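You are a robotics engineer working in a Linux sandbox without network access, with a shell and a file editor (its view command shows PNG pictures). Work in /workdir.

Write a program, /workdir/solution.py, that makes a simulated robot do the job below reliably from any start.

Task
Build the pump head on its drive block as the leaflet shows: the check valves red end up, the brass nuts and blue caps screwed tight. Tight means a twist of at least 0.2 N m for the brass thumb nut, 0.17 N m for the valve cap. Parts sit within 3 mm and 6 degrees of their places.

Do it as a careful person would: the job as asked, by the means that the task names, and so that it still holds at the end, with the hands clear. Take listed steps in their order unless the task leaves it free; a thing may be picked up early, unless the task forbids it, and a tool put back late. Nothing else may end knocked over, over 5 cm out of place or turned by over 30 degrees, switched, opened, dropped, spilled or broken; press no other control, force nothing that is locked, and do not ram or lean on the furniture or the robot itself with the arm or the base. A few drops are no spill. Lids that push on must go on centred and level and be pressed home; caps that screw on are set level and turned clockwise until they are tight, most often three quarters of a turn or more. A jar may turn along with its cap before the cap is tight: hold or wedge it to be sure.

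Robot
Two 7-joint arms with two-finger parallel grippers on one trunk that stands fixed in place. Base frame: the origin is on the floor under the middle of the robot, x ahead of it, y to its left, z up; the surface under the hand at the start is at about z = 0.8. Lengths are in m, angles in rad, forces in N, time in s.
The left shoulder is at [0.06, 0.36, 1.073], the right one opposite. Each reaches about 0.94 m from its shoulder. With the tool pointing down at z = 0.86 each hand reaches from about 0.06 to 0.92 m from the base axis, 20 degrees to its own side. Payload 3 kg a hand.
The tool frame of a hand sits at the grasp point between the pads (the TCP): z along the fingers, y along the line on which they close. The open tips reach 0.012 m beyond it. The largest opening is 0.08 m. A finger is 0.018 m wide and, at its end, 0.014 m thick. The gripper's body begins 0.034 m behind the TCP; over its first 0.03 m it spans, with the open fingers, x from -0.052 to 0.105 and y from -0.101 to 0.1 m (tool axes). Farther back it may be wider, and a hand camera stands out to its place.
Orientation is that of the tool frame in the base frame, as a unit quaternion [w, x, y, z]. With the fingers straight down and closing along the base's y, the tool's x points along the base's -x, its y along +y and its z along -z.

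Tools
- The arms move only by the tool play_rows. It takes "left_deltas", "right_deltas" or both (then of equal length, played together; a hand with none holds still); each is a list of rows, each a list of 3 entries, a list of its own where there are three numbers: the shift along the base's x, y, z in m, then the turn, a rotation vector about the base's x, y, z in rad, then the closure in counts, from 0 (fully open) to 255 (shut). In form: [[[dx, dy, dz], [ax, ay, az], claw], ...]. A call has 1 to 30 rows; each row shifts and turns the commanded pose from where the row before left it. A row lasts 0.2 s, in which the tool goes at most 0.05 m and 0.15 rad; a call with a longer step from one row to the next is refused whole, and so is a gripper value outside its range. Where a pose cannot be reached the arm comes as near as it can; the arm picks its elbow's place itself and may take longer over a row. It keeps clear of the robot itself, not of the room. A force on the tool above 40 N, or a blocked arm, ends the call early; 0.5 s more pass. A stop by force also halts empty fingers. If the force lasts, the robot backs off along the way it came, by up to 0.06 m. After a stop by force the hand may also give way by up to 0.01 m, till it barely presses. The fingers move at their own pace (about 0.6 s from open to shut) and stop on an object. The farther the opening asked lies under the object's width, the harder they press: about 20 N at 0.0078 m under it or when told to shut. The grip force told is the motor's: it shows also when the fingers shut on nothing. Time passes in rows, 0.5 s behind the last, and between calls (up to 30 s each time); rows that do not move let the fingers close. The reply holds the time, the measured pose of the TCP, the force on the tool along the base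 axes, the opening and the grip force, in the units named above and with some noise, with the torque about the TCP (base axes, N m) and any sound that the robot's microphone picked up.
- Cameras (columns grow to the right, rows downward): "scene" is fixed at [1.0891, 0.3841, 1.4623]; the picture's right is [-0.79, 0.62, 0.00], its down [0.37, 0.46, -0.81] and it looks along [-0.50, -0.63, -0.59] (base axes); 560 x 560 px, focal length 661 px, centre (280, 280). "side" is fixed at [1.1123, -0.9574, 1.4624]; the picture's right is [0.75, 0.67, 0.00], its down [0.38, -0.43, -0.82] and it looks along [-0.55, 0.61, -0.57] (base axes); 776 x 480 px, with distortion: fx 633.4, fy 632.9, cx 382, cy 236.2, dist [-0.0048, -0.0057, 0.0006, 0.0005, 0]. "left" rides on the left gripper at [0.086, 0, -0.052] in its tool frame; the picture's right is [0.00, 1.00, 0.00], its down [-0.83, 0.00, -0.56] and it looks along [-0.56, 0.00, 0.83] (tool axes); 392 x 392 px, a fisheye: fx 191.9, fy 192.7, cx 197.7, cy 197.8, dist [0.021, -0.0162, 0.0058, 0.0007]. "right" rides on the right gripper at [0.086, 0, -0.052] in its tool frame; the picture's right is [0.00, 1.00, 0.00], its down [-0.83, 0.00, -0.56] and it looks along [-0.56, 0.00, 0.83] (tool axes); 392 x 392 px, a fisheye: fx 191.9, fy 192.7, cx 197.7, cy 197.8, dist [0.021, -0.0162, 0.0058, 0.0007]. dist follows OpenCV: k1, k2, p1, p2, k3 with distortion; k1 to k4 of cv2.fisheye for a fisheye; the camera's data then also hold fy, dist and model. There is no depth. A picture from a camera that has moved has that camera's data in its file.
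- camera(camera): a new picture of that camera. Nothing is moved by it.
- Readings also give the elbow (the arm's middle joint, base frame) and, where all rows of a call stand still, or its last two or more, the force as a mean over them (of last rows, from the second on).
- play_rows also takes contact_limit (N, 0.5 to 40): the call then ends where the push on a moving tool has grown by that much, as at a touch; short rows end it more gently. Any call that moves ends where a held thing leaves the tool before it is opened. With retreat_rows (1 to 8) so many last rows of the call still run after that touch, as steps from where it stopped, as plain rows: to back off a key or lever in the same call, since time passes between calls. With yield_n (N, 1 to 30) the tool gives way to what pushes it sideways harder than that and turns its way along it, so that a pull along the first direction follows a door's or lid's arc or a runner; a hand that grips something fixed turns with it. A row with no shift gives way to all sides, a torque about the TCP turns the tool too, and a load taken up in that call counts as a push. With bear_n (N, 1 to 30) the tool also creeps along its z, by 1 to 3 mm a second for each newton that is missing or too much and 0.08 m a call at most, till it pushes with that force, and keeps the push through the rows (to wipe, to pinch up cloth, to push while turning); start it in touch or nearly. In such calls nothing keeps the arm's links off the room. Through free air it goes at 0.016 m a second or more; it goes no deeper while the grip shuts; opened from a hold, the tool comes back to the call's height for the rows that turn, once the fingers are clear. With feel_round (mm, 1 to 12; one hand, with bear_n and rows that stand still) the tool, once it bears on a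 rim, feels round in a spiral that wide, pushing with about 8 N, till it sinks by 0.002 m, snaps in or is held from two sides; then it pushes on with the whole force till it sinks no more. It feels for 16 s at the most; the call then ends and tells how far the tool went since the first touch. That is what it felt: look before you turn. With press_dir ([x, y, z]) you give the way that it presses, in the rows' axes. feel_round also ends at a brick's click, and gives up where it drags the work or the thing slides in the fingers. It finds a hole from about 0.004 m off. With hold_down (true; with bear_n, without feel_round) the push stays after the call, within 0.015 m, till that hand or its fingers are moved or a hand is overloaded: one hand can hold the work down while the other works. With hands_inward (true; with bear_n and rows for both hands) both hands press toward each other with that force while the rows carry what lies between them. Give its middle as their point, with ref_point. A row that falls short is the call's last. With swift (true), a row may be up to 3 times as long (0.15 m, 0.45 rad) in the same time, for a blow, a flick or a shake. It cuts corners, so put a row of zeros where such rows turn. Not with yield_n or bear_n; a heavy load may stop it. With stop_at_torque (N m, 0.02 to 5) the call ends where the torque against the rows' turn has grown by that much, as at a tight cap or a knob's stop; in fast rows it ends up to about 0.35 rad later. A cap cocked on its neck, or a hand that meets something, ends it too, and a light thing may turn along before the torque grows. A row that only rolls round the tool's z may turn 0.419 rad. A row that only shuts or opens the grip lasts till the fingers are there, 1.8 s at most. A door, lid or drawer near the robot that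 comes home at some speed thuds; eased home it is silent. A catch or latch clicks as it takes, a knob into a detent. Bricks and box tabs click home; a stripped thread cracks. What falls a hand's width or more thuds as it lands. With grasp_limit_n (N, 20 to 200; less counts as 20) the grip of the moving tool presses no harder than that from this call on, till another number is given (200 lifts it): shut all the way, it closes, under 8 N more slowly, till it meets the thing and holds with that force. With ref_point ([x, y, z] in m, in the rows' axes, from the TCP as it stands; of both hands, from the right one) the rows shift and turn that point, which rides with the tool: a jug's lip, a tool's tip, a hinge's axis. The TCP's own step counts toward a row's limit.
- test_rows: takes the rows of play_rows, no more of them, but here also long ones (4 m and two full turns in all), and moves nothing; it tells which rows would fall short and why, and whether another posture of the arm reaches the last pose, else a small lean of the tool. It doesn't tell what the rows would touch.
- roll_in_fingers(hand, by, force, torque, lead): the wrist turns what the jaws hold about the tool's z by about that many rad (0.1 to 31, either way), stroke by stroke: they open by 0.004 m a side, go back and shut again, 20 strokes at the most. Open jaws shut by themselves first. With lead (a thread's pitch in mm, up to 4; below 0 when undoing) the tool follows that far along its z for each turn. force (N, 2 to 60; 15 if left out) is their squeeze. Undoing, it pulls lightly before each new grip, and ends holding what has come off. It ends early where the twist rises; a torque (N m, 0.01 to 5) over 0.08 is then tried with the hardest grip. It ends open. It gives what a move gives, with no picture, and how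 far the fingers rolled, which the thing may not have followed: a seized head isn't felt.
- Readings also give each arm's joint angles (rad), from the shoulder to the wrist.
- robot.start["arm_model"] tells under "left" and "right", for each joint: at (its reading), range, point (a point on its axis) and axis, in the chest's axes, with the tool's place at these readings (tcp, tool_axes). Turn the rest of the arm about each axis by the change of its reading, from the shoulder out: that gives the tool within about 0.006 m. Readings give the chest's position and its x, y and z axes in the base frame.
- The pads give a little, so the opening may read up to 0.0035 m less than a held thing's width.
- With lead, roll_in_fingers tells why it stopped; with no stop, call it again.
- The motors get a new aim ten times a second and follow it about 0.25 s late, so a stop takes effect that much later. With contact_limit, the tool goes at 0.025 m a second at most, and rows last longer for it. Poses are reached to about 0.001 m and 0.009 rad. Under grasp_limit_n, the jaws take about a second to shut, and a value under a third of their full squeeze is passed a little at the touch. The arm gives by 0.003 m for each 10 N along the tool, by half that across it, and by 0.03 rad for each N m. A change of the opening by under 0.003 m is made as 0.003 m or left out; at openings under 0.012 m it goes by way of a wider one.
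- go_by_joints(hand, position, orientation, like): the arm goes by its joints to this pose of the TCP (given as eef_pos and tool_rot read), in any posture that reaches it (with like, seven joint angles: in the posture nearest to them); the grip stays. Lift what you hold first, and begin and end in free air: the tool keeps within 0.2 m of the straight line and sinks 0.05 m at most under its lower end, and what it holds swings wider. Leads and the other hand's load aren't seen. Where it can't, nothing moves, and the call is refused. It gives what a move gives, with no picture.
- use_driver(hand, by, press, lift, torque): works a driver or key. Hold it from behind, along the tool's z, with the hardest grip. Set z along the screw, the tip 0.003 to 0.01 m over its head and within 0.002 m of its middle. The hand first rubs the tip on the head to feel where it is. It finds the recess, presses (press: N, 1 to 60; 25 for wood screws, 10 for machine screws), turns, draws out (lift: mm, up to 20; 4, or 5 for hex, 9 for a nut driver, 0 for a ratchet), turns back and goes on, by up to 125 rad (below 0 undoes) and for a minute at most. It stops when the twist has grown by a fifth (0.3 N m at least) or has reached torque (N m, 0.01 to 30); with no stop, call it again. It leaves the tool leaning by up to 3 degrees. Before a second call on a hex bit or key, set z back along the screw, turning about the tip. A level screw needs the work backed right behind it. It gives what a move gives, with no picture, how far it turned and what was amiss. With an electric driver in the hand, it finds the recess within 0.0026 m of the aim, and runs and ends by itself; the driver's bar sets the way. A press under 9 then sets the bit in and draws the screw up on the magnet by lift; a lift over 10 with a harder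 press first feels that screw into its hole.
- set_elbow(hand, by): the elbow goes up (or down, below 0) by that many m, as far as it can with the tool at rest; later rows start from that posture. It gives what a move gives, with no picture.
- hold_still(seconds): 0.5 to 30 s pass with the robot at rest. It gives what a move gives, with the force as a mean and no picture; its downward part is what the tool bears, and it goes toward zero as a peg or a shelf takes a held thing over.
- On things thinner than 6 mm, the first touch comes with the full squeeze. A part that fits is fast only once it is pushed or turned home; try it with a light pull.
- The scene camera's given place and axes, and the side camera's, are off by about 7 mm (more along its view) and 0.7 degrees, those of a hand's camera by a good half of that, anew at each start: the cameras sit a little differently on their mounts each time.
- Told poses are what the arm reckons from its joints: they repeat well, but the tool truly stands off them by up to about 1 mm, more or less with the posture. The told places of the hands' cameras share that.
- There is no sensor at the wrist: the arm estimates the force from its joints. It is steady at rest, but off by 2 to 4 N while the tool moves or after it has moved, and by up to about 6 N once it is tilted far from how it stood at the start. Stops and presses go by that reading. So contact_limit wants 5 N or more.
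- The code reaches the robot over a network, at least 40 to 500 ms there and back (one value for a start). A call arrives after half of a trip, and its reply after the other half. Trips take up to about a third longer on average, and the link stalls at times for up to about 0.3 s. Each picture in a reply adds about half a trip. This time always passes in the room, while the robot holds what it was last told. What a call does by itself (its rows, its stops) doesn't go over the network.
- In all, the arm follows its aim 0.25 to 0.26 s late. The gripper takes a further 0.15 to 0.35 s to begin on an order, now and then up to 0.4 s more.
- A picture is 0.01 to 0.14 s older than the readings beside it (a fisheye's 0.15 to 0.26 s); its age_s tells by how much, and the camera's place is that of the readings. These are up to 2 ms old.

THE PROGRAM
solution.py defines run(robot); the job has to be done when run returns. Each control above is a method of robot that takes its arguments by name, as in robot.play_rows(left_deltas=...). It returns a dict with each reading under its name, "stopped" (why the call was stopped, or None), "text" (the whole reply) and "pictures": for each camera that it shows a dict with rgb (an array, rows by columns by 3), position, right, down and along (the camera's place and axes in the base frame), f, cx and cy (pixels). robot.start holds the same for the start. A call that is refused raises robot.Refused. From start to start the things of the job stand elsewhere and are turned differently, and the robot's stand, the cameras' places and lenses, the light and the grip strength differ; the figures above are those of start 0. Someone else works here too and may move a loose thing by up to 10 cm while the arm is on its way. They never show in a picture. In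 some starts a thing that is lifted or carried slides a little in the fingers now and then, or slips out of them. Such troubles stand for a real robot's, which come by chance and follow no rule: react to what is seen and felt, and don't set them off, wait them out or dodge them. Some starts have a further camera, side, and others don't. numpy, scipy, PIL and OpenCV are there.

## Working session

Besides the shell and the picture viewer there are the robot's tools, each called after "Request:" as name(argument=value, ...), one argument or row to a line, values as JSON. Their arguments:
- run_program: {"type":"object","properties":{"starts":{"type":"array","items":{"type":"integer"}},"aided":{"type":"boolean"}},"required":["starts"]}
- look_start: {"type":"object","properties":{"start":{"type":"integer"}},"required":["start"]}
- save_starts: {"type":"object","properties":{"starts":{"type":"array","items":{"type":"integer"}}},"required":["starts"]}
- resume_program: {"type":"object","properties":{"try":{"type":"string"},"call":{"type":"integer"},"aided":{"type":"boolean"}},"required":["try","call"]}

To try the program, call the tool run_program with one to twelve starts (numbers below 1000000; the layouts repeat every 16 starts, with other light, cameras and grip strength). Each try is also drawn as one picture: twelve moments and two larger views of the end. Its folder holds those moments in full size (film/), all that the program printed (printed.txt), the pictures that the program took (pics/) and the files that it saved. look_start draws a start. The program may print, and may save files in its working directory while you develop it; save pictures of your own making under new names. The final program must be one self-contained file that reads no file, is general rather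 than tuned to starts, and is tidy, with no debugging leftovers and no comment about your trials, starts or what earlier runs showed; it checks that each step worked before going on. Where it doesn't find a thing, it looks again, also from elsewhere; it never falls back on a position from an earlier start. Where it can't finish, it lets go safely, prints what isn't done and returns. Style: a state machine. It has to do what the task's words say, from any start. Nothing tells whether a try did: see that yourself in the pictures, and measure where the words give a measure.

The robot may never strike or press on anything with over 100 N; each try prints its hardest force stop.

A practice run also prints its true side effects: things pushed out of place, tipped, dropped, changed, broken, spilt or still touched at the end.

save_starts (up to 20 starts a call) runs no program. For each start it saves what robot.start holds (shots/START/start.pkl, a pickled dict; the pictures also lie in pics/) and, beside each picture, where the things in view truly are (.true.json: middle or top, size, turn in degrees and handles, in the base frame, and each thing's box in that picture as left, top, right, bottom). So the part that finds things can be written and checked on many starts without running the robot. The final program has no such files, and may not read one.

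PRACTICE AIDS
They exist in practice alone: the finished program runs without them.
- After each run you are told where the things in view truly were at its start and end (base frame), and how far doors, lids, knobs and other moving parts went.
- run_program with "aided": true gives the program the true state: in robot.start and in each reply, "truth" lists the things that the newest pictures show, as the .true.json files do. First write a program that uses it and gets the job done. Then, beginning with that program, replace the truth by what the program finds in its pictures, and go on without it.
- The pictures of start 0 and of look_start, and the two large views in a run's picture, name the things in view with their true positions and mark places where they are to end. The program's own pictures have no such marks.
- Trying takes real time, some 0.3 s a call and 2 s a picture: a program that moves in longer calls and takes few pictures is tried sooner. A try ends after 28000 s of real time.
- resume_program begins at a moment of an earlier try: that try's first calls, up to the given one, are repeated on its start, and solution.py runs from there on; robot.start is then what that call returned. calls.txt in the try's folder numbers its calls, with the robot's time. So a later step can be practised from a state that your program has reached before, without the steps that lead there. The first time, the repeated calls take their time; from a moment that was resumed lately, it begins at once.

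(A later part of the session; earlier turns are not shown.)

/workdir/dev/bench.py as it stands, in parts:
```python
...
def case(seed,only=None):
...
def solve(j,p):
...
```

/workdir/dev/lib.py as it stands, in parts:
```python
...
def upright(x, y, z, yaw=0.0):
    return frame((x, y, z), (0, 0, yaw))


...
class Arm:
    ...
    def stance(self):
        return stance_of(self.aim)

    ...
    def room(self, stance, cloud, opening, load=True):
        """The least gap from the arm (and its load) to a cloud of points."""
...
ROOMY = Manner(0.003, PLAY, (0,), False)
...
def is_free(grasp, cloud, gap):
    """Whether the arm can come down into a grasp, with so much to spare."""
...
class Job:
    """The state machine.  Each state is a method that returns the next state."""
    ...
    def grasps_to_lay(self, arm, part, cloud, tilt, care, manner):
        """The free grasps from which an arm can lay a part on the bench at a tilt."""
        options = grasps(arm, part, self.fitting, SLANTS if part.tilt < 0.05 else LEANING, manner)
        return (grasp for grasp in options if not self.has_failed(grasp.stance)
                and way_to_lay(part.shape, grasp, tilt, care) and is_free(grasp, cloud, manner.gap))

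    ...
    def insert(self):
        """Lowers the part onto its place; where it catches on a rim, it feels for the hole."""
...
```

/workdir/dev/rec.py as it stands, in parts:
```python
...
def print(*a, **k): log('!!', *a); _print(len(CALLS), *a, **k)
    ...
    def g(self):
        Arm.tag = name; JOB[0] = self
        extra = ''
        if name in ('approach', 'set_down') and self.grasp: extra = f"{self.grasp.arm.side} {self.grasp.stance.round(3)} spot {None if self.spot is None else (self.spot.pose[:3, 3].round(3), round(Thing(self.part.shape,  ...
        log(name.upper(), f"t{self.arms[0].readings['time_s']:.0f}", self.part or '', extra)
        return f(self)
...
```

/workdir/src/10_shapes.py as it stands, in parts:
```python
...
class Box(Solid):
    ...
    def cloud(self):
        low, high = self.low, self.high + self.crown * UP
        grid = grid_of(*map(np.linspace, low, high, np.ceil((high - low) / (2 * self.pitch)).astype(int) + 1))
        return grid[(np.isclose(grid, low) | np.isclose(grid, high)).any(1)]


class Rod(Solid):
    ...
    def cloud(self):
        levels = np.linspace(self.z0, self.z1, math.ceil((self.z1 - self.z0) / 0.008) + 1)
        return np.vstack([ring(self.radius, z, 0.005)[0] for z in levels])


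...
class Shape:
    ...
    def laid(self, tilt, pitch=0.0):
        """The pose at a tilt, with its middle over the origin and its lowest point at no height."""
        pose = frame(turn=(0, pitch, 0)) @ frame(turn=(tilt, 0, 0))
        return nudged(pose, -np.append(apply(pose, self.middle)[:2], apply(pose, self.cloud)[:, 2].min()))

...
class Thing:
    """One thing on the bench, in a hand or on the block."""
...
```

```bash
cd /workdir; cat src/40_arm.py
```

```text
# ---------------------------------------------------------------------------- the arms

FULL_OPENING = 0.08
UPPER_ARM, FOREARM, ELBOW_SET = 0.3266, 0.3928, 0.0825
WRIST_BACK, WRIST_ASIDE = 0.207, 0.088
LINK_RADIUS, ELBOW_RADIUS = 0.058, 0.093
HAND_BOXES = [(np.array(low), np.array(high)) for low, high in (
    ((-0.023, -0.102, -0.055), (0.023, 0.102, -0.034)),  # palm
    ((-0.032, -0.102, -0.155), (0.032, 0.102, -0.055)),  # body
    ((-0.053, -0.019, -0.083), (-0.03, 0.019, -0.045)),  # box at the back
    ((0.068, -0.016, -0.083), (0.106, 0.016, -0.046)),  # camera
    ((0.03, -0.008, -0.1), (0.07, 0.008, -0.068)))]  # camera stalk
CARRY_HEIGHT = BENCH + 0.06
HIGH = BENCH + 0.34
SIDE_LIMIT = 0.76  # how far to either side the arms may go, clear of what stands beside the bench
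STIFFNESS = 3300  # N for each m that the arm gives along the tool


def pose_of(stance):
    """The tool's pose for a stance: x, y, z, the heading of its camera side, lean and roll.

    The fingers lean toward the camera side, about the line on which they close.
    """
    (x, y, z), (ch, cl, cr), (sh, sl, sr) = stance[:3], map(math.cos, stance[3:]), map(math.sin, stance[3:])
    return np.array([[ch * cl, ch * sl * sr + sh * cr, ch * sl * cr - sh * sr, x],
                     [sh * cl, sh * sl * sr - ch * cr, sh * sl * cr + ch * sr, y],
                     [sl, -cl * sr, -cl * cr, z],
                     [0, 0, 0, 1]])


def stance_of(pose):
    yaw, pitch, roll = Rotation.from_matrix(pose[:3, :3]).as_euler("ZYX")
    return np.append(pose[:3, 3], [yaw, -pitch, wrap(roll - math.pi)])


def stance_at(point, yaw, lean=0.0, roll=0.0):
    return np.append(point, [yaw, lean, roll])


def stance_with_eye(eye, yaw, lean):
    return stance_at(eye - apply(pose_of(stance_at((0, 0, 0), yaw, lean)), CAMERA_AT), yaw, lean)


def raised(stance, by):
    return stance + [0, 0, by, 0, 0, 0]


def backed(stance, by):
    """The stance drawn back along the fingers."""
    return np.append(apply(pose_of(stance), (0, 0, -by)), stance[3:])


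def between(a, b, shift=0.04, turn=0.14):
    """Evenly spaced stances from just after a up to b."""
    yaw, lean, roll = np.abs(b - a)[3:]
    count = max(1, math.ceil(norm(b[:3] - a[:3]) / shift), math.ceil(math.hypot(yaw + roll, lean) / turn))
    return [a + (b - a) * (i + 1) / count for i in range(count)]


def stretches(way):
    """A way cut into pieces, in none of which the tool turns far."""
    turned = np.cumsum(norm(np.diff(way, axis=0, prepend=way[:1])[:, 3:]))
    count = max(1, math.ceil(turned[-1] / 1.6))
    pieces = np.split(way, np.searchsorted(turned, np.arange(1, count) * turned[-1] / count) + 1)
    return [list(piece) for piece in pieces]


@functools.lru_cache(maxsize=50)
def hand_corners(opening):
    return np.vstack([grid_of(*zip(low, high)) for low, high in HAND_BOXES + finger_boxes(opening)])


def hand_floor(stance, opening):
    """The height of the hand's lowest point."""
    return apply(pose_of(stance), hand_corners(opening))[:, 2].min()


def box_gap(points, low, high):
    beyond = np.maximum(low - points, points - high)
    return norm(np.maximum(beyond, 0)) + np.minimum(beyond.max(-1), 0)


def line_gap(points, a, b):
    along = np.clip((points - a) @ (b - a) / ((b - a) @ (b - a)), 0, 1)
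    return norm(points - a - along[:, None] * (b - a))


class Arm:
    """One arm: its reach, its room to move, its moves, its grip and its camera."""

    def __init__(self, robot, side, readings):
        self.robot, self.side, self.readings = robot, side, readings
        model = robot.start["arm_model"][side]
        self.shoulder = np.add(robot.start["chest position"], model["point"][0])
        self.outward = math.copysign(1, self.shoulder[1])
        sign = math.copysign(1, np.dot(model["axis"][6], model["tool_axes"][2]))
        self.roll_range = sorted(sign * limit for limit in model["range"][6])
        self.mount = Mount()
        self.aim = self.pose
        self.claw = 0
        self.held, self.hold = None, None

    # Readings

    def reading(self, name):
        return self.readings[f"{self.side}_{name}"]

    @property
    def pose(self):
        turn = Rotation.from_quat(np.roll(self.reading("tool_rot"), -1))
        return frame(self.reading("eef_pos"), turn.as_rotvec())

    @property
    def stance(self):
        return stance_of(self.aim)

    @property
    def opening(self):
        return self.reading("grip_width")

    @property
    def grips(self):
        """Whether the fingers press on something between them."""
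        return self.opening > 0.002 and self.reading("gripper_force") > 5

    @property
    def force(self):
        return np.array(self.reading("force"))

    @property
    def push(self):
        """The force with which the tool bears down."""
        return self.force[2]

    def call(self, control, **arguments):
        reply = getattr(self.robot, control)(**arguments)
        self.readings.update(reply)
        if self.held:
            self.held.pose = self.pose @ self.hold
            if not self.grips:
                raise Trouble(f"the {self.held.shape.name} has left the fingers")
        return reply

    def look(self):
        picture = self.call("camera", camera=self.side)["pictures"][self.side]
        return View(picture, self.mount, self.pose, self.opening, self.held)

    def viewpoint(self, target, cloud, yaw, lean, slant, distance, yaw_cost=0.5):
        """The clear stance nearest to a wish: to see `target` from so far, at such a slant."""
        grid = grid_of(yaw + np.arange(-12, 12) * math.tau / 24, {lean, -0.25, 0.0, 0.3, 0.6},
                       {slant, -0.6, -0.3, 0.0, 0.3, 0.6, 0.9}, distance * np.array([1, 1.2, 1.5, 1.9, 2.4]))
        off_centre = grid[:, 2] + grid[:, 1] - CAMERA_SLANT
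        grid = grid[(off_centre > -0.68) & (off_centre < 0.35)]
        cost = np.abs(grid - [yaw, lean, slant, distance]) @ [yaw_cost, 1.0, 1.0, 1.5 / distance]
        for yaw, lean, slant, distance in grid[np.argsort(cost)]:
            eye = target + distance * (math.sin(slant) * heading(yaw) + math.cos(slant) * UP)
            if norm(eye - self.shoulder) < 1.0:
                stance = stance_with_eye(eye, yaw, lean)
                if self.can_take(stance, cloud, 0.085):
                    return stance
        return None

    # Reach and room

    def posture(self, pose):
        """Wrist, elbow, stretch to spare and the wrist's angle to spare, with the elbow up."""
        axis = pose[:3, 2]
        hub = pose[:3, 3] - WRIST_BACK * axis
        inward = back = unit(self.shoulder - hub)
        for _ in range(3):
            aside = back + 0.6 * inward
            aside = unit(aside - (aside @ axis) * axis)
            wrist = hub + WRIST_ASIDE * aside
            span = math.dist(wrist, self.shoulder)
            ahead = (wrist - self.shoulder) / span
            above = unit(UP - ahead[2] * ahead)
            out = (span ** 2 + UPPER_ARM ** 2 - FOREARM ** 2) / (2 * span)
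            elbow = self.shoulder + out * ahead + math.sqrt(max(UPPER_ARM ** 2 - out ** 2, 0)) * above
            back = unit(elbow + ELBOW_SET * above - wrist)
        low, high = self.roll_range
        roll = math.atan2(-aside @ pose[:3, 1], aside @ pose[:3, 0])
        under = unit(back[2] * back - UP)
        bend = axis @ under + 0.7 * (axis @ np.cross(back, under)) ** 2  # below 0 the wrist would flip
        return (wrist, elbow, min(UPPER_ARM + FOREARM - span, span - 0.24),
                min((high - low) / 2 - abs(wrap(roll - (high + low) / 2)), bend + 0.24))

    def easy_yaw(self, point):
        """The heading of the camera side with which the wrist is in the middle of its range."""
        return bearing(point, self.shoulder) - sum(self.roll_range) / 2

    def turn_to(self, yaw):
        """How far the upright tool has to turn to a heading, the way round that the wrist allows."""
        easy = self.easy_yaw(self.stance[:3])
        return wrap(yaw - easy) - wrap(self.stance[3] - easy)

    def spare_reach(self, stance):
        """How much farther the arm could stretch here; below 0 where it can't take the stance."""
        _, _, stretch, angle = self.posture(pose_of(stance))
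        return stretch if angle > 0.12 else -1.0

    def room(self, stance, cloud, opening, load=True):
        """The least gap from the arm (and its load) to a cloud of points."""
        pose = pose_of(stance)
        low, high = np.array(HAND_BOXES + finger_boxes(opening)).transpose(1, 0, 2)
        local = (cloud - pose[:3, 3]) @ pose[:3, :3]
        local = local[box_gap(local, low.min(0), high.max(0)) < (0.07 if self.held else 0.02)]
        gaps = [box_gap(local[:, None], low, high).min(initial=0.02),
                SIDE_LIMIT - np.abs(apply(pose, hand_corners(opening))[:, 1]).max()]
        if self.held and load:
            shape, inside = self.held.shape, apply(inverse(self.hold), local)
            gaps.append(box_gap(inside, shape.low, shape.high).min(initial=0.03) - 0.01)
        wrist, elbow, _, _ = self.posture(pose)
        tall = cloud[cloud[:, 2] > min(wrist[2], pose[2, 3] - 0.15 * pose[2, 2]) - 0.1]
        cheek = wrist - self.outward * 0.09 * unit(np.cross(pose[:3, 2], wrist - pose[:3, 3]))
        for a, b in ((apply(pose, (0, 0, -0.15)), apply(pose, (0, 0, -0.24))),
                     (wrist, cheek), (cheek, elbow), ((wrist + elbow) / 2, elbow)):
            gaps.append(line_gap(tall, a, b).min(initial=SIDE_LIMIT - abs(b[1])) - LINK_RADIUS)
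        across = 0.05 * unit(np.cross(UP, elbow - self.shoulder))
        for a, b in ((elbow - across, elbow + across), (self.shoulder + 0.12 * UP, elbow)):
            gaps.append(line_gap(tall, a, b).min(initial=SIDE_LIMIT - abs(b[1])) - ELBOW_RADIUS)
        return min(gaps)

    def is_clear(self, stance, cloud, gap, over_bench=0.011):
        return (hand_floor(stance, self.opening) > BENCH + over_bench
                and self.room(stance, cloud, self.opening) > gap)

    def can_take(self, stance, cloud, over_bench=0.012):
        return self.spare_reach(stance) > 0.004 and self.is_clear(stance, cloud, 0.012, over_bench)

    def holding(self, part, hold, width):
        """A stand-in for this arm with a part in its fingers, to plan with."""
        arm = copy.copy(self)
        arm.readings = {**self.readings, f"{self.side}_grip_width": width}
        arm.held, arm.hold = part, hold
        return arm

    def lowest_point(self, stance):
        """The height of the finger tips, or of the load's underside."""
        tips = stance[2] - 0.015
        if not self.held:
            return tips
        return min(tips, apply(pose_of(stance) @ self.hold, self.held.shape.cloud)[:, 2].min())

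    # Moves

    def rows(self, stances):
        poses = [self.aim] + [pose_of(stance) for stance in stances]
        return {f"{self.side}_deltas": [
            [(b[:3, 3] - a[:3, 3]).tolist(), turn_between(a, b).tolist(), self.claw]
            for a, b in zip(poses, poses[1:])]}

    def play(self, stances, **options):
        """Plays rows through the stances.  Returns why the robot stopped early, or None."""
        for first in range(0, len(stances), 30):
            batch = stances[first:first + 30]
            reply = self.call("play_rows", **self.rows(batch), **options)
            if reply["stopped"] or "out of reach" in reply["text"]:
                self.aim = self.pose
                return reply["stopped"] or "out of reach"
            self.aim = pose_of(batch[-1])
        return None

    def glide(self, stances):
        """Goes through stances in free air, and comes to rest at the last."""
        for _ in range(3):
            stop = self.play(stances + stances[-1:] * 2)
            if stop:
                raise Trouble(f"the {self.side} arm did not get through ({stop})")
            if norm(self.pose[:3, 3] - stances[-1][:3]) < 0.002:
                return
            self.aim = self.pose
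            stances = self.line_to(stances[-1])
        raise Trouble(f"the {self.side} arm fell short")

    def line_to(self, goal, step=0.02):
        start = self.stance
        return between(start, np.append(goal[:3], start[3:] + wrap(goal[3:] - start[3:])), step)

    def lifted(self, stance, height):
        """The stance raised to carry its load over the bench, and on to a height if in reach."""
        stance = raised(stance, max(0.0, CARRY_HEIGHT - self.lowest_point(stance)))
        while stance[2] < height and self.spare_reach(raised(stance, 0.01)) > 0.002:
            stance = raised(stance, 0.01)
        return stance

    def routes(self, start, goal):
        """Ways to a goal, the plainest first: up, across (perhaps by a further point) and down."""
        turn = wrap(goal[3] - start[3])
        middle = (start[:2] + goal[:2]) / 2
        inward = unit(self.shoulder[:2] - middle)
        detours = [middle + inward * a + inward[::-1] * [b, -b] for a, b in (
            (0, 0), (0.1, 0), (-0.1, 0), (0.1, 0.15), (0.1, -0.15), (-0.15, 0.15), (-0.15, -0.15))]
        for height in BENCH + np.array([0, 0.1, 0.13, 0.16, 0.2, 0.25, 0.3, 0.35, 0.4]):
            ends = [(self.lifted(start, height), self.lifted(end, height), end) for end in (
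                goal + [0, 0, 0, start[3] + by - goal[3], 0, 0]
                for by in (turn, turn - math.copysign(math.tau, turn)))]
            yield from ends
            if height > BENCH + 0.15:
                for (first, last, end), detour, share in itertools.product(ends, detours, (1, 0, 0.5)):
                    turned = (first + share * (last - first))[3:]
                    yield first, np.concatenate([detour, [height], turned]), last, end

    def clear_ways(self, start, goal, cloud, most=None):
        """The routes to a goal that are within reach and clear of the cloud, row by row."""
        for first, *further, end in itertools.islice(self.routes(start, goal), most):
            legs = zip([first] + further, further)
            across = [first] + [s for a, b in legs for s in between(a, b, 0.02, 0.1)]
            upward = between(start, first, 0.02)[1:] + between(across[-1], end, 0.02)
            if (all(self.spare_reach(s) > 0.001 for s in across + upward)
                    and all(self.is_clear(s, cloud, 0.01) for s in across)
                    and all(self.room(s, cloud, self.opening, False) > 0 for s in upward)):
                corners, way = [start, first] + further + [end], []
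                for a, b in zip(corners, corners[1:]):
                    if norm(b - a) > 1e-4:
                        brisk = norm((b - a)[:2]) > 1e-4 and not self.held
                        way += between(a, b, 0.04 if brisk else 0.024) + [b]
                yield way or [end]

    def go_toward(self, goal, cloud, even_if_wound=False):
        """Follows a clear way to a stance, till the shoulder turns over.  Tells whether there was one."""
        for way in itertools.islice(self.clear_ways(self.stance, goal, cloud), 12):
            if "every row is in reach" in self.robot.test_rows(**self.rows(thinned(np.array(way), 30)))["text"]:
                for stretch in stretches(way):
                    self.glide(stretch)
                    self.lift_elbow()
                    if self.is_wound and not even_if_wound:
                        break
                return True
        return False

    def try_travel(self, goal, cloud):
        """Goes to a stance by a clear way.  Tells whether there was one."""
        for _ in range(2):
            if self.is_wound:
                self.unwind(cloud)
            if not self.go_toward(goal, cloud):
                return False
            if not self.is_wound:
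                return True
        return False

    def lift_elbow(self):
        """Brings the elbow back up where it has swung aside.  The lower it is, the more that matters."""
        highest = self.posture(self.pose)[1][2]
        sag = highest - self.reading("elbow")[2]
        if sag > (0.03 if highest > BENCH + 0.44 else 0.009):
            self.call("set_elbow", hand=self.side, by=float(sag))

    @property
    def is_wound(self):
        """Whether the shoulder has turned over, which keeps the elbow from rising."""
        return abs(self.reading("joint angles")[2]) > 1.6

    def unwind(self, cloud):
        """Turns the shoulder back, high up where the upper arm stands upright."""
        point = self.shoulder + 0.57 * heading(-0.2 * self.outward) + 0.1 * UP
        rest = stance_at(point, self.easy_yaw(point))
        for stance in (self.lifted(self.stance, rest[2]), rest):
            self.go_toward(stance, cloud, even_if_wound=True)
        if norm(self.stance[:3] - point) > 0.02:
            raise Trouble(f"the {self.side} arm has no way to unwind")
        first, _, third, *others = self.reading("joint angles")
        self.call("go_by_joints", hand=self.side, position=self.reading("eef_pos"),
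                  orientation=self.reading("tool_rot"), like=[first + third, 0.0, 0.0, *others])
        self.aim = self.pose

    def travel(self, goal, cloud):
        if not self.try_travel(goal, cloud):
            raise Trouble(f"the {self.side} arm has no clear way")

    def settle(self, goal):
        """Trims the pose in free air.  The arm ignores tiny steps, so each goes by a small hop."""
        target = pose_of(goal)
        self.play(self.line_to(goal))
        for _ in range(3):
            miss, twist = self.pose[:3, 3] - goal[:3], turn_between(target, self.pose)
            if norm(miss * [1, 1, 0.4]) < 0.0005 and norm(twist * [0.5, 0.5, 1]) < 0.004:
                return
            self.aim = nudged(target, 0.7 * miss, 0.7 * twist)
            self.play([goal + [0, 0, 0.003, 0.02, 0, 0], goal])

    def feel_toward(self, goal, step=0.004, limit=7):
        """Goes straight to a stance close by, till it touches.  Returns how far it fell short."""
        short = norm(self.pose[:3, 3] - goal[:3])
        for attempt in range(4):
            stop = self.play(self.line_to(goal, step), contact_limit=limit)
            before, short = short, norm(self.pose[:3, 3] - goal[:3])
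            if not stop or short < 0.0015 or (attempt and short > before - 0.001):
                break
            step = 0.002
        return short

    def feel_round(self):
        """Bears down lightly and feels for the hole under the load."""
        stop = self.play([self.stance] * 3, bear_n=8, press_dir=[0, 0, -1], feel_round=3)
        self.aim = self.pose if stop else nudged(self.pose, -UP * max(0.0, self.push) / STIFFNESS)

    def press(self, force):
        """Goes down step by step till it bears with about that force, giving way to the side."""
        unloaded = self.force
        for _ in range(14):
            missing = min(force - self.push, 12)
            if missing < 2.5:
                return
            aside = 0.6 * (self.force - unloaded)[:2] * (self.push > 5)
            if self.play([self.stance + np.array([*aside, -missing, 0, 0, 0]) / STIFFNESS]):
                break
        raise Trouble(f"the {self.side} hand could not press as it should")

    def rise(self, by):
        self.glide(between(self.stance, raised(self.stance, by), 0.015))

    def roll_by(self, angle, lift=0.0, step=0.35, **options):
        """Turns the upright tool on the spot.  Tells whether a twist stopped it."""
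        stop = self.play(between(self.stance, self.stance + [0, 0, lift, angle, 0, 0], turn=step), **options)
        if stop and "torque" not in stop:
            raise Trouble(f"the {self.side} wrist did not get round ({stop})")
        return bool(stop)

    def roll_to(self, goal):
        """Turns the empty hand on the spot and then shifts it a little, to a stance."""
        self.roll_by(self.turn_to(goal[3]))
        if norm(self.pose[:3, 3] - self.aim[:3, 3]) > 0.0012:
            self.aim = self.pose
        self.play(self.line_to(goal, 0.01))

    def open_to(self, opening):
        self.claw = int(np.clip(round(255 * (1 - opening / FULL_OPENING)), 0, 255))
        self.play([self.stance])

    def shut(self, most_force=200):
        self.claw = 255
        self.play([self.stance], grasp_limit_n=most_force)

    def open_wide(self, cloud):
        """Opens the fingers all the way, at a height where they have the room."""
        if self.claw:
            by = next((by for by in np.arange(0, 0.2, 0.01)
                       if self.room(raised(self.stance, by), cloud, FULL_OPENING) > 0.005), 0.2)
            if by:
                self.rise(by)
            self.open_to(FULL_OPENING)

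    def take(self, part, hold):
        self.held, self.hold = part, hold
        part.held, part.pose = True, self.pose @ hold

    def give_up(self):
        """Notes that the load is no longer carried."""
        if self.held:
            self.held.held, self.held = False, None

    def release(self, opening):
        self.give_up()
        self.open_to(opening)
```

```bash
cd /workdir; export OMP_NUM_THREADS=1; cat dev/plans.py | head -40; cat > /tmp/prof.py <<'E'
import sys; sys.path.insert(0,'/workdir/dev')
from bench import *
import cProfile,pstats,signal
seed=int(sys.argv[1]); j,p,name=case(seed,[sys.argv[2]]); print(name)
ps=S.Job.plan_shift; fs=S.Job.find_spot
def ps2(self,tilt,care,manner):
    t=time.time(); r=ps(self,tilt,care,manner); print('  shift',round(tilt,2),care,manner.gap,r,round(time.time()-t,1),flush=True); return r
def fs2(self,g,tilt,care=1.):
    t=time.time(); r=fs(self,g,tilt,care); print('     spot',g.arm.side,g.stance[3:].round(2),round(g.width*1e3),r is not None,round(time.time()-t,1),flush=True); return r
S.Job.plan_shift=ps2; S.Job.find_spot=fs2
def h(*a): raise KeyboardInterrupt
signal.signal(signal.SIGALRM,h); signal.alarm(int(sys.argv[3]))
try: print(solve(j,p))
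except KeyboardInterrupt: print('timeout')
E
(timeout 200 python /tmp/prof.py 112 plate 150 > /tmp/p1.txt 2>&1 &) ; timeout 200 python /tmp/prof.py 219 head 150; cat /tmp/p1.txt
```

```text
"""plans every part of a layout on its own, and the routes for it"""
import sys,os,time,importlib.util,numpy as np,math
sys.path.insert(0,'/workdir/dev'); from mock import Mock
spec=importlib.util.spec_from_file_location('sol',os.environ.get('SOL','/workdir/solution.py')); S=importlib.util.module_from_spec(spec); spec.loader.exec_module(S)
S.note=lambda *a:None
def setup(n):
    m=Mock(n%16); j=S.Job(m); j.scene.things=S.true_things([m.start['truth']]); j.arm=j.arms[0]
    if not j.scene.all_of(S.LEAFLET): j.scene.things.append(S.Thing(S.LEAFLET,S.upright(.974,.408,.8,-1.57)))
    j.builder=j.nearest_arm(j.scene.block.middle)
    return j
def plan_all(j,limit=99):
    out=[]
    while j.steps:
        j.part=None; j.choose(); t=time.time(); st=j.plan(); t=time.time()-t; g=j.grasp; p=j.part
        r=min(S.norm((p.middle-a.shoulder)[:2]) for a in j.arms); name=f"{p.shape.name.split()[-1]}({p.middle[0]:.2f},{p.middle[1]:.2f},r{r:.2f})"+(f' {t:.0f}s' if t>2 else '')
        if st.__name__=='move_leaflet':
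            L=j.scene.leaflet; j.leaflet_home=L.pose; arm=j.nearest_arm(L.middle)
            try: w=S.leaflet_way(arm,L,L.pose,S.ASIDE,j.scene.cloud(L)); out.append(f"LEAFLET for {name} {w[0].round(2)}")
            except S.Trouble as e: out.append(f'**{e}')
            L.pose=S.leaflet_track(L.pose,min(S.ASIDE,S.OUTERMOST-abs(L.pose[1,3]))); continue
        if st.__name__!='approach': out.append(f"**{name} {st.__name__}"+('(nospot)' if g else ''))
        elif j.spot is not None: out.append(f"{name} {g.arm.side[0]} l{g.stance[4]:.2f}"+(f" ROLL{g.stance[5]:.2f}" if g.stance[5] else '')+f"->({j.spot.pose[0,3]:.2f},{j.spot.pose[1,3]:.2f})")
        elif g.stance[4]: out.append(f"{name} direct l{g.stance[4]:.2f}")
        p.pose=j.place_at(j.fitting.seat); p.fitted=True; j.steps.pop(0)
    if j.leaflet_home is not None:
        L=j.scene.leaflet
        try: w=S.leaflet_way(j.nearest_arm(L.middle),L,j.leaflet_home,0,j.scene.cloud(L)); out.append(f"BACK {w[0].round(2)}")
        except S.Trouble as e: out.append(f'**back {e}')
    return out
if __name__=='__main__':
  for n in map(int,sys.argv[1:]):
    j=setup(n); t0=time.time(); out=plan_all(j)
    print(n,f'{time.time()-t0:.0f}s','; '.join(out),flush=True)
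219 L11 head t3.1 z0 at[ 0.792 -0.118] blk[ 0.246 -0.025] gap14
  shift 0.0 0.4 0.003 False 0.0
  shift 0.0 1.0 0.003 False 0.0
     spot right [ 3.45 -0.2   0.  ] 32 False 34.3
     spot right [ 3.45 -0.2   0.  ] 32 False 30.4
     spot right [ 3.45 -0.2   0.  ] 32 False 32.5
     spot right [ 3.45 -0.2   0.  ] 32 False 29.2
  shift 1.57 0.4 0.003 False 126.6
timeout
112 L0 plate t1.6 z0 at[ 0.797 -0.438] blk[-0.171 -0.166] gap49
  shift 0.0 0.4 0.003 False 0.1
  shift 0.0 1.0 0.003 False 0.1
     spot right [3.63 0.   0.  ] 18 False 7.4
     spot right [3.63 0.   0.  ] 18 False 7.5
     spot right [3.63 0.   0.  ] 18 False 7.3
     spot right [3.63 0.2  0.  ] 18 False 7.2
  shift 1.57 0.4 0.003 False 29.5
     spot right [3.63 0.   0.  ] 18 False 7.1
     spot right [3.63 0.   0.  ] 18 False 7.4
     spot right [3.63 0.   0.  ] 18 False 7.5
     spot right [3.63 0.2  0.  ] 18 False 7.6
  shift 1.57 1.0 0.003 False 29.7
  shift 0.0 0.4 0.0008 False 0.1
  shift 0.0 1.0 0.0008 False 0.1
     spot right [3.63 0.   0.  ] 18 False 7.4
     spot right [3.63 0.   0.  ] 18 False 7.0
     spot right [3.63 0.   0.  ] 18 False 7.0
     spot right [3.63 0.2  0.  ] 18 False 6.6
  shift 1.57 0.4 0.0008 False 28.1
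     spot right [3.63 0.   0.  ] 18 False 6.5
     spot right [3.63 0.   0.  ] 18 False 7.4
     spot right [3.63 0.   0.  ] 18 False 7.2
     spot right [3.63 0.2  0.  ] 18 False 7.4
  shift 1.57 1.0 0.0008 False 28.6
     spot right [3.93 0.   0.  ] 63 False 7.3
     spot right [3.67 0.   0.  ] 24 False 7.5
     spot right [3.4 0.  0. ] 52 False 7.2
     spot right [3.93 0.2  0.  ] 63 False 7.4
  shift 1.57 1.0 0.0015 False 29.5
  shift 0.0 0.4 0.003 False 0.1
  shift 0.0 1.0 0.003 False 0.1
timeout
```

```bash
cd /workdir; export OMP_NUM_THREADS=1; cat src/10_shapes.py; cat > /tmp/h.py <<'E'
import sys; sys.path.insert(0,'/workdir/dev')
from bench import *
for nm in ('plate','head'):
  j,p,name=case(112,[nm]); print(name)
  for tilt in (S.LYING,S.OVERTURNED):
    for yaw in np.arange(12)*np.pi/6:
        t=S.Thing(p.shape,S.upright(0.62,j.builder.shoulder[1],.8,yaw)@p.shape.laid(tilt))
        t0=time.time()
        o=list(j.grasps_to_lay(j.builder,t,S.NOTHING,S.LYING if tilt>2.8 else 0.,1.0,S.ROOMY._replace(gap=.01)))
        print(nm,round(tilt,1),round(yaw,1),len(o),sum(S.is_free(g,t.cloud(),.003) for g in o),[(round(g.width*1e3),g.stance[4].round(2),round(j.builder.room(g.stance,t.cloud(),g.opening,False)*1e3,1)) for g in o[:4]],round(time.time()-t0,2))
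E
timeout 200 python /tmp/h.py
```

```text
# ---------------------------------------------------------------------------- shapes

def ring(radius, z, pitch):
    """Points on a circle, with their tangents and outward normals."""
    count = max(12, round(math.tau * radius / pitch))
    out = heading(np.arange(count) * math.tau / count)
    return radius * out + z * UP, np.cross(UP, out), out


def segment(a, b, out, pitch):
    """Points on a line, with their tangents and outward normals."""
    count = max(2, round(norm(b - a) / pitch))
    along = (np.arange(count)[:, None] + 0.5) / count
    return a + along * (b - a), np.tile(unit(b - a), (count, 1)), np.tile(out, (count, 1))


def slab(start, step, low, high):
    """Where start + t * step enters and leaves the interval from low to high."""
    step = np.where(np.abs(step) < 1e-9, 1e-9, step)
    a, b = (low - start) / step, (high - start) / step
    return np.minimum(a, b), np.maximum(a, b)


class Solid:
    """A piece of a shape.  `edges` show well from above; `low_edges` show from the side or below."""
    dark = False

    def __init__(self, edges, low_edges, place):
        self.edges, self.low_edges, self.place = edges.split(), low_edges.split(), place

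    def shown(self, from_above):
        return self.edges if from_above else self.edges + self.low_edges


class Box(Solid):
    """A box on the z axis of its place.  Its top face may lie by a `crown` over its rounded edges."""

    def __init__(self, length, width, z0, z1, edges="", low_edges="", place=np.eye(4), pitch=0.004, crown=0.0):
        super().__init__(edges, low_edges, place)
        self.low = np.array([-length / 2, -width / 2, z0])
        self.high = np.array([length / 2, width / 2, z1])
        self.pitch, self.crown = pitch, crown

    def outline(self, _eye, from_above):
        edges = self.shown(from_above)
        for out in heading(np.arange(4) * math.pi / 2):
            along = np.cross(UP, out)
            middle, half = out * self.high, along * abs(along @ self.high)
            for name, z in (("top", self.high[2]), ("foot", self.low[2])):
                if name in edges:
                    start, end = (middle + sign * (half - 0.005 * along) + z * UP for sign in BOTH)
                    yield segment(start, end, out, self.pitch)
            if "side" in edges:
                corner = middle + half
                yield segment(corner + self.low * UP, corner + self.high * UP, unit(out + along), self.pitch)

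    def hides(self, points, eye, grown):
        enter, leave = slab(points, eye - points, self.low - grown, self.high + grown)
        return np.maximum(enter.max(1), 0) < np.minimum(leave.min(1), 1)

    def cloud(self):
        low, high = self.low, self.high + self.crown * UP
        grid = grid_of(*map(np.linspace, low, high, np.ceil((high - low) / (2 * self.pitch)).astype(int) + 1))
        return grid[(np.isclose(grid, low) | np.isclose(grid, high)).any(1)]


class Rod(Solid):
    """A cylinder along the z axis of its place."""

    def __init__(self, x, radius, z0, z1, edges="", low_edges="", turn=(0, 0, 0), z=0.0):
        super().__init__(edges, low_edges, frame((x, 0, z), turn))
        self.radius, self.z0, self.z1 = radius, z0, z1

    def outline(self, eye, from_above):
        edges = self.shown(from_above)
        if "top" in edges:
            yield ring(self.radius, self.z1, 0.002)
        if "foot" in edges:
            yield ring(self.radius, self.z0, 0.002)
        away = math.hypot(eye[0], eye[1])
        if "side" in edges and away > 2 * self.radius:
            for sign in BOTH:
                out = heading(math.atan2(eye[1], eye[0]) + sign * math.acos(self.radius / away))
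                foot = out * self.radius
                yield segment(foot + self.z0 * UP, foot + self.z1 * UP, out, 0.003)

    def hides(self, points, eye, grown):
        step = eye - points
        enter, leave = slab(points[:, 2], step[:, 2], self.z0 - grown, self.z1 + grown)
        a = (step[:, :2] ** 2).sum(1) + 1e-12
        b = (step[:, :2] * points[:, :2]).sum(1) / a
        root = b * b - ((points[:, :2] ** 2).sum(1) - (self.radius + grown) ** 2) / a
        half = np.sqrt(np.maximum(root, 0))
        enter = np.maximum(np.maximum(enter, -b - half), 0)
        return (root > 0) & (enter < np.minimum(np.minimum(leave, half - b), 1))

    def cloud(self):
        levels = np.linspace(self.z0, self.z1, math.ceil((self.z1 - self.z0) / 0.008) + 1)
        return np.vstack([ring(self.radius, z, 0.005)[0] for z in levels])


class Hole:
    """The dark mouth of a bore in a face that looks up (or down)."""
    dark = True

    def __init__(self, x, radius, z, facing=1):
        self.radius, self.facing, self.place = radius, facing, frame((x, 0, z))

    def outline(self, eye, _from_above):
        if self.facing * unit(eye)[2] > 0.35:
            yield ring(self.radius, 0.0, 0.0015)


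class Shape:
    """A kind of thing: its solids and holes, the colour of its `painted` solids, and the tilts
    (about its x axis) in which it can come to rest after a fall."""

    def __init__(self, name, solids, holes=(), colour=None, painted=None, is_round=False, tilts=()):
        self.name, self.solids, self.holes = name, list(solids), list(holes)
        self.colour, self.is_round, self.tilts = colour, is_round, (0.0, *tilts)
        self.painted = self.solids if painted is None else [self.solids[i] for i in painted]
        clouds = [apply(solid.place, solid.cloud()) for solid in self.solids]
        self.cloud = np.vstack(clouds)
        self.core = np.vstack([share * thinned(cloud, 25) + (1 - share) * cloud.mean(0)
                               for cloud in clouds for share in (0.2, 0.7)])
        self.low, self.high = self.cloud.min(0), self.cloud.max(0)
        self.middle = (self.low + self.high) / 2
        self.radius = norm(self.cloud - self.middle).max()
        self.height = self.high[2]

    def hides(self, points, eye, grown, solids=None):
        hidden = np.zeros(len(points), bool)
        for solid in self.solids if solids is None else solids:
            into = inverse(solid.place)
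            hidden |= solid.hides(apply(into, points), apply(into, eye), grown)
        return hidden

    def outline(self, eye):
        """Edge points seen from `eye`, their tangents and normals, and which rim a hole."""
        found, from_above = [], unit(eye - self.middle)[2] > 0.4
        for piece in self.solids + self.holes:
            turn = piece.place[:3, :3].T
            for points, along, out in piece.outline(apply(inverse(piece.place), eye), from_above):
                found.append((apply(piece.place, points), along @ turn, out @ turn,
                              np.full(len(points), piece.dark)))
        columns = [np.concatenate(column) for column in zip(*found)]
        shown = ~self.hides(columns[0], eye, -0.0003)
        return [column[shown] for column in columns]

    def laid(self, tilt, pitch=0.0):
        """The pose at a tilt, with its middle over the origin and its lowest point at no height."""
        pose = frame(turn=(0, pitch, 0)) @ frame(turn=(tilt, 0, 0))
        return nudged(pose, -np.append(apply(pose, self.middle)[:2], apply(pose, self.cloud)[:, 2].min()))

    def leanings(self):
        """The rarer poses in which it may come to rest: against another thing, or on its end."""
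        offsets = [(by, 0.0) for by in (-0.6, -0.3, 0.3, 0.6)]
        if not self.is_round:
            offsets += list(itertools.product((-0.3, 0.0, 0.3), (-0.3, -0.14, 0.14, 0.3)))
        poses = [self.laid(tilt + by, pitch) for tilt in self.tilts for by, pitch in offsets
                 if 0 <= tilt + by <= math.pi]
        return poses + [self.laid(LYING, LYING)] * isinstance(self.solids[0], Box)


BORE_X, STUD_X = 0.025, 0.068
LYING, OVERTURNED = math.pi / 2, math.pi
BLOCK = Shape(
    "drive block",
    [Box(0.2, 0.11, 0, 0.012, "top", crown=0.003), Box(0.16, 0.046, 0.012, 0.05, "top")]
    + [Rod(s * STUD_X, 0.0029, 0.05, 0.105, "side") for s in BOTH],
    [Hole(s * BORE_X, 0.0077, 0.05) for s in BOTH], "green", [0])
PISTON = Shape(
    "piston",
    [Rod(0, 0.0068, 0, 0.036, "top side", "foot"), Rod(0, 0.0025, 0.036, 0.066, "top side")],
    colour="cream", painted=[1], is_round=True, tilts=(LYING,))
PLATE = Shape(
    "wash plate", [Box(0.156, 0.032, 0, 0.018, "top", "foot side")],
    [Hole(s * x, *mouth) for s in BOTH for x, *mouth in (
        (STUD_X, 0.0034, 0.018), (BORE_X, 0.003, 0.018), (STUD_X, 0.0034, 0, -1), (BORE_X, 0.0075, 0, -1))],
    "tan", tilts=(LYING, OVERTURNED))
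SEAL = Shape(
    "piston seal", [Rod(0, 0.0069, 0, 0.0088, "top foot side")],
    [Hole(0, 0.0028, 0.0088), Hole(0, 0.0028, 0, -1)], "orange", is_round=True, tilts=(LYING,))
HEAD = Shape(
    "pump head",
    [Box(0.156, 0.032, 0, 0.028, "top", "foot side")]
    + [Rod(s * BORE_X, 0.0079, 0.028, 0.042, "top side") for s in BOTH],
    [Hole(s * x, *mouth) for s in BOTH for x, *mouth in (
        (STUD_X, 0.0034, 0.028), (BORE_X, 0.0053, 0.0417), (BORE_X, 0.008, 0, -1))],
    tilts=(LYING, OVERTURNED))
NUT = Shape(
    "brass thumb nut",
    [Rod(0, 0.0128, 0.005, 0.017, "top side", "foot"), Rod(0, 0.008, 0, 0.005, "", "foot side")],
    [Hole(0, 0.0033, 0.017), Hole(0, 0.0033, 0, -1)], "brass",
    is_round=True, tilts=(0.8, LYING, OVERTURNED))
VALVE = Shape(
    "check valve",
    [Rod(0, 0.0049, 0.016, 0.024, "top foot side"), Rod(0, 0.0049, 0, 0.016, "side", "foot")],
    colour="red", painted=[0], is_round=True, tilts=(LYING, OVERTURNED))
CAP = Shape(
    "valve cap", [Rod(0, 0.0113, 0, 0.026, "top foot side")],
    [Hole(0, 0.0031, 0.0255), Hole(0, 0.009, 0, -1)], "blue", is_round=True, tilts=(LYING, OVERTURNED))
LINK = Shape(
    "link capillary",
    [Rod(s * BORE_X, 0.0065, 0.0088, 0.0243, "top foot side") for s in BOTH]
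    + [Rod(s * BORE_X, 0.0027, 0, 0.0088, "", "foot side") for s in BOTH]
    + [Rod(s * BORE_X, 0.0015, 0.0243, 0.04, "", "side") for s in BOTH]
    + [Rod(0, 0.0015, -0.019, 0.019, "side", turn=(0, math.pi / 2, 0), z=0.0452)],
    colour="tan", painted=[0, 1], tilts=(LYING,))
PISTON_HOLDER = Shape(
    "piston holder", [Box(0.189, 0.04, 0, 0.02, "top")],
    [Hole(x, 0.0033, 0.02) for x in (0.025, 0.075)], "white")
VALVE_HOLDER = Shape(
    "valve holder", [Box(0.075, 0.036, 0, 0.015, "top")],
    [Hole(s * 0.02, 0.0056, 0.015) for s in BOTH], "white")
LEAFLET = Shape(
    "leaflet",
    [Box(0.42, 0.298, -0.002, 0, "top", "", frame((0, -0.0215, 0.1345), (math.pi / 3, 0, 0)), 0.008),
     Box(0.42, 0.19, 0, 0.003, "top", pitch=0.01),
     Box(0.26, 0.08, 0, 0.15, place=frame((0, 0.04, 0)), pitch=0.01)],
    colour="white", painted=[0])


class Thing:
    """One thing on the bench, in a hand or on the block."""

    def __init__(self, shape, pose):
        self.shape, self.pose = shape, pose
        self.doubtful = self.held = self.fitted = self.fast = False

    @property
    def middle(self):
        return apply(self.pose, self.shape.middle)

    @property
    def floor(self):
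        return self.cloud()[:, 2].min()

    @property
    def tilt(self):
        return math.acos(np.clip(self.pose[2, 2], -1, 1))

    @property
    def is_on_end(self):
        return not self.shape.is_round and abs(self.pose[2, 0]) > 0.995

    @property
    def leans(self):
        """Whether it would not stay as it is on a bare top."""
        pitch = 0.0 if self.shape.is_round or self.is_on_end else abs(self.pose[2, 0])
        return max(pitch, min(abs(self.tilt - tilt) for tilt in self.shape.tilts)) > 0.1

    def cloud(self):
        return apply(self.pose, self.shape.cloud)

    def resting(self, tilt):
        """The same thing where it is, turned the shortest way to a tilt and set on the bench."""
        hinge = np.cross(UP, self.pose[:3, 2])
        yaw = math.atan2(hinge[1], hinge[0]) if tilt == LYING else yaw_of(self.pose)
        pitch = -math.copysign(LYING, self.pose[2, 0]) * self.is_on_end
        return Thing(self.shape, upright(*self.middle[:2], BENCH, yaw) @ self.shape.laid(tilt, pitch))

    def contains(self, points, grown=0.0):
        local = apply(inverse(self.pose), points)
        return self.shape.hides(local, local + 0.0001, grown).any()

    def hides(self, points, eye, grown=0.0005):
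        sight = unit(points - eye)
        if norm(np.cross(sight, self.middle - eye)).min(initial=1.0) > self.shape.radius:
            return np.zeros(len(points), bool)
        into = inverse(self.pose)
        return self.shape.hides(apply(into, points), apply(into, eye), grown)

112 L0 plate t1.6 z0 at[ 0.797 -0.438] blk[-0.171 -0.166] gap49
plate 1.6 0.0 0 0 [] 0.05
plate 1.6 0.5 0 0 [] 0.04
plate 1.6 1.0 0 0 [] 0.04
plate 1.6 1.6 0 0 [] 0.04
plate 1.6 2.1 0 0 [] 0.04
plate 1.6 2.6 0 0 [] 0.04
plate 1.6 3.1 0 0 [] 0.05
plate 1.6 3.7 0 0 [] 0.04
plate 1.6 4.2 0 0 [] 0.05
plate 1.6 4.7 0 0 [] 0.04
plate 1.6 5.2 0 0 [] 0.04
plate 1.6 5.8 0 0 [] 0.04
plate 3.1 0.0 88 71 [(32, np.float64(-0.2), np.float64(8.5)), (32, np.float64(-0.2), np.float64(8.5)), (32, np.float64(-0.2), np.float64(8.5)), (32, np.float64(0.2), np.float64(8.5))] 0.39
plate 3.1 0.5 70 54 [(32, np.float64(-0.2), np.float64(8.5)), (32, np.float64(-0.2), np.float64(8.5)), (32, np.float64(-0.2), np.float64(8.5)), (32, np.float64(0.2), np.float64(8.5))] 0.35
plate 3.1 1.0 103 76 [(32, np.float64(-0.2), np.float64(8.5)), (32, np.float64(-0.2), np.float64(8.5)), (32, np.float64(-0.2), np.float64(8.5)), (32, np.float64(0.2), np.float64(8.5))] 0.44
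plate 3.1 1.6 116 89 [(32, np.float64(-0.2), np.float64(8.5)), (32, np.float64(-0.2), np.float64(8.5)), (32, np.float64(-0.2), np.float64(8.5)), (32, np.float64(0.2), np.float64(8.5))] 0.48
plate 3.1 2.1 138 106 [(32, np.float64(-0.2), np.float64(8.5)), (32, np.float64(-0.2), np.float64(8.5)), (32, np.float64(-0.2), np.float64(8.5)), (32, np.float64(-0.2), np.float64(8.5))] 0.53
plate 3.1 2.6 118 97 [(32, np.float64(-0.2), np.float64(8.5)), (32, np.float64(-0.2), np.float64(8.5)), (32, np.float64(-0.2), np.float64(8.5)), (32, np.float64(-0.2), np.float64(8.5))] 0.49
plate 3.1 3.1 88 71 [(32, np.float64(-0.2), np.float64(8.5)), (32, np.float64(-0.2), np.float64(8.5)), (32, np.float64(-0.2), np.float64(8.5)), (32, np.float64(0.2), np.float64(8.5))] 0.4
plate 3.1 3.7 70 54 [(32, np.float64(-0.2), np.float64(8.5)), (32, np.float64(-0.2), np.float64(8.5)), (32, np.float64(-0.2), np.float64(8.5)), (32, np.float64(0.2), np.float64(8.5))] 0.34
plate 3.1 4.2 103 76 [(32, np.float64(-0.2), np.float64(8.5)), (32, np.float64(-0.2), np.float64(8.5)), (32, np.float64(-0.2), np.float64(8.5)), (32, np.float64(0.2), np.float64(8.5))] 0.44
plate 3.1 4.7 116 89 [(32, np.float64(-0.2), np.float64(8.5)), (32, np.float64(-0.2), np.float64(8.5)), (32, np.float64(-0.2), np.float64(8.5)), (32, np.float64(0.2), np.float64(8.5))] 0.48
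plate 3.1 5.2 138 106 [(32, np.float64(-0.2), np.float64(8.5)), (32, np.float64(-0.2), np.float64(8.5)), (32, np.float64(-0.2), np.float64(8.5)), (32, np.float64(-0.2), np.float64(8.5))] 0.54
plate 3.1 5.8 118 97 [(32, np.float64(-0.2), np.float64(8.5)), (32, np.float64(-0.2), np.float64(8.5)), (32, np.float64(-0.2), np.float64(8.5)), (32, np.float64(-0.2), np.float64(8.5))] 0.49
112 L0 head t1.6 z0 at[ 0.639 -0.436] blk[-0.158 -0.009] gap26
head 1.6 0.0 32 24 [(16, np.float64(0.0), np.float64(2.0)), (16, np.float64(0.0), np.float64(2.0)), (16, np.float64(0.0), np.float64(2.0)), (16, np.float64(0.0), np.float64(2.0))] 0.18
head 1.6 0.5 32 24 [(16, np.float64(0.0), np.float64(2.0)), (16, np.float64(0.0), np.float64(2.0)), (16, np.float64(0.0), np.float64(2.0)), (16, np.float64(0.0), np.float64(2.0))] 0.17
head 1.6 1.0 32 24 [(16, np.float64(0.0), np.float64(2.0)), (16, np.float64(0.0), np.float64(2.0)), (16, np.float64(0.0), np.float64(2.0)), (16, np.float64(0.0), np.float64(2.0))] 0.17
head 1.6 1.6 32 24 [(16, np.float64(0.0), np.float64(2.0)), (16, np.float64(0.0), np.float64(2.0)), (16, np.float64(0.0), np.float64(2.0)), (16, np.float64(0.0), np.float64(2.0))] 0.18
head 1.6 2.1 20 18 [(16, np.float64(0.0), np.float64(2.0)), (16, np.float64(0.0), np.float64(2.0)), (16, np.float64(0.2), np.float64(4.0)), (16, np.float64(0.2), np.float64(4.0))] 0.13
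head 1.6 2.6 19 14 [(16, np.float64(0.0), np.float64(2.0)), (16, np.float64(0.0), np.float64(2.0)), (16, np.float64(0.2), np.float64(4.0)), (16, np.float64(0.2), np.float64(4.0))] 0.12
head 1.6 3.1 25 17 [(16, np.float64(0.0), np.float64(2.0)), (16, np.float64(0.0), np.float64(2.0)), (16, np.float64(0.0), np.float64(2.0)), (16, np.float64(0.0), np.float64(2.0))] 0.15
head 1.6 3.7 32 24 [(16, np.float64(0.0), np.float64(2.0)), (16, np.float64(0.0), np.float64(2.0)), (16, np.float64(0.0), np.float64(2.0)), (16, np.float64(0.0), np.float64(2.0))] 0.17
head 1.6 4.2 24 16 [(16, np.float64(0.0), np.float64(2.0)), (16, np.float64(0.0), np.float64(2.0)), (16, np.float64(0.0), np.float64(2.0)), (16, np.float64(0.0), np.float64(2.0))] 0.14
head 1.6 4.7 16 8 [(16, np.float64(0.0), np.float64(2.0)), (16, np.float64(0.0), np.float64(2.0)), (16, np.float64(0.0), np.float64(2.0)), (16, np.float64(0.0), np.float64(2.0))] 0.11
head 1.6 5.2 16 10 [(16, np.float64(0.0), np.float64(2.0)), (16, np.float64(0.0), np.float64(2.0)), (16, np.float64(0.2), np.float64(-1.4)), (16, np.float64(0.2), np.float64(-1.4))] 0.12
head 1.6 5.8 30 24 [(16, np.float64(0.0), np.float64(2.0)), (16, np.float64(0.0), np.float64(2.0)), (16, np.float64(0.2), np.float64(-1.4)), (16, np.float64(0.2), np.float64(-1.4))] 0.17
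head 3.1 0.0 66 40 [(32, np.float64(-0.2), np.float64(8.5)), (32, np.float64(-0.2), np.float64(8.5)), (32, np.float64(-0.2), np.float64(8.5)), (32, np.float64(0.35), np.float64(8.5))] 0.29
head 3.1 0.5 56 27 [(32, np.float64(-0.2), np.float64(8.5)), (32, np.float64(-0.2), np.float64(8.5)), (32, np.float64(-0.2), np.float64(8.5)), (32, np.float64(0.35), np.float64(8.5))] 0.26
head 3.1 1.0 97 35 [(32, np.float64(-0.2), np.float64(8.5)), (32, np.float64(-0.2), np.float64(8.5)), (32, np.float64(-0.2), np.float64(8.5)), (32, np.float64(0.35), np.float64(8.5))] 0.36
head 3.1 1.6 107 45 [(32, np.float64(-0.2), np.float64(8.5)), (32, np.float64(-0.2), np.float64(8.5)), (32, np.float64(-0.2), np.float64(8.5)), (32, np.float64(0.35), np.float64(8.5))] 0.4
head 3.1 2.1 122 54 [(32, np.float64(-0.2), np.float64(8.5)), (32, np.float64(-0.2), np.float64(8.5)), (32, np.float64(-0.2), np.float64(8.5)), (32, np.float64(-0.2), np.float64(8.5))] 0.47
head 3.1 2.6 92 54 [(32, np.float64(-0.2), np.float64(8.5)), (32, np.float64(-0.2), np.float64(8.5)), (32, np.float64(-0.2), np.float64(8.5)), (32, np.float64(-0.2), np.float64(8.5))] 0.38
head 3.1 3.1 66 40 [(32, np.float64(-0.2), np.float64(8.5)), (32, np.float64(-0.2), np.float64(8.5)), (32, np.float64(-0.2), np.float64(8.5)), (32, np.float64(0.35), np.float64(8.5))] 0.3
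head 3.1 3.7 56 27 [(32, np.float64(-0.2), np.float64(8.5)), (32, np.float64(-0.2), np.float64(8.5)), (32, np.float64(-0.2), np.float64(8.5)), (32, np.float64(0.35), np.float64(8.5))] 0.27
head 3.1 4.2 97 35 [(32, np.float64(-0.2), np.float64(8.5)), (32, np.float64(-0.2), np.float64(8.5)), (32, np.float64(-0.2), np.float64(8.5)), (32, np.float64(0.35), np.float64(8.5))] 0.37
head 3.1 4.7 107 45 [(32, np.float64(-0.2), np.float64(8.5)), (32, np.float64(-0.2), np.float64(8.5)), (32, np.float64(-0.2), np.float64(8.5)), (32, np.float64(0.35), np.float64(8.5))] 0.41
head 3.1 5.2 122 54 [(32, np.float64(-0.2), np.float64(8.5)), (32, np.float64(-0.2), np.float64(8.5)), (32, np.float64(-0.2), np.float64(8.5)), (32, np.float64(-0.2), np.float64(8.5))] 0.46
head 3.1 5.8 92 54 [(32, np.float64(-0.2), np.float64(8.5)), (32, np.float64(-0.2), np.float64(8.5)), (32, np.float64(-0.2), np.float64(8.5)), (32, np.float64(-0.2), np.float64(8.5))] 0.38
```

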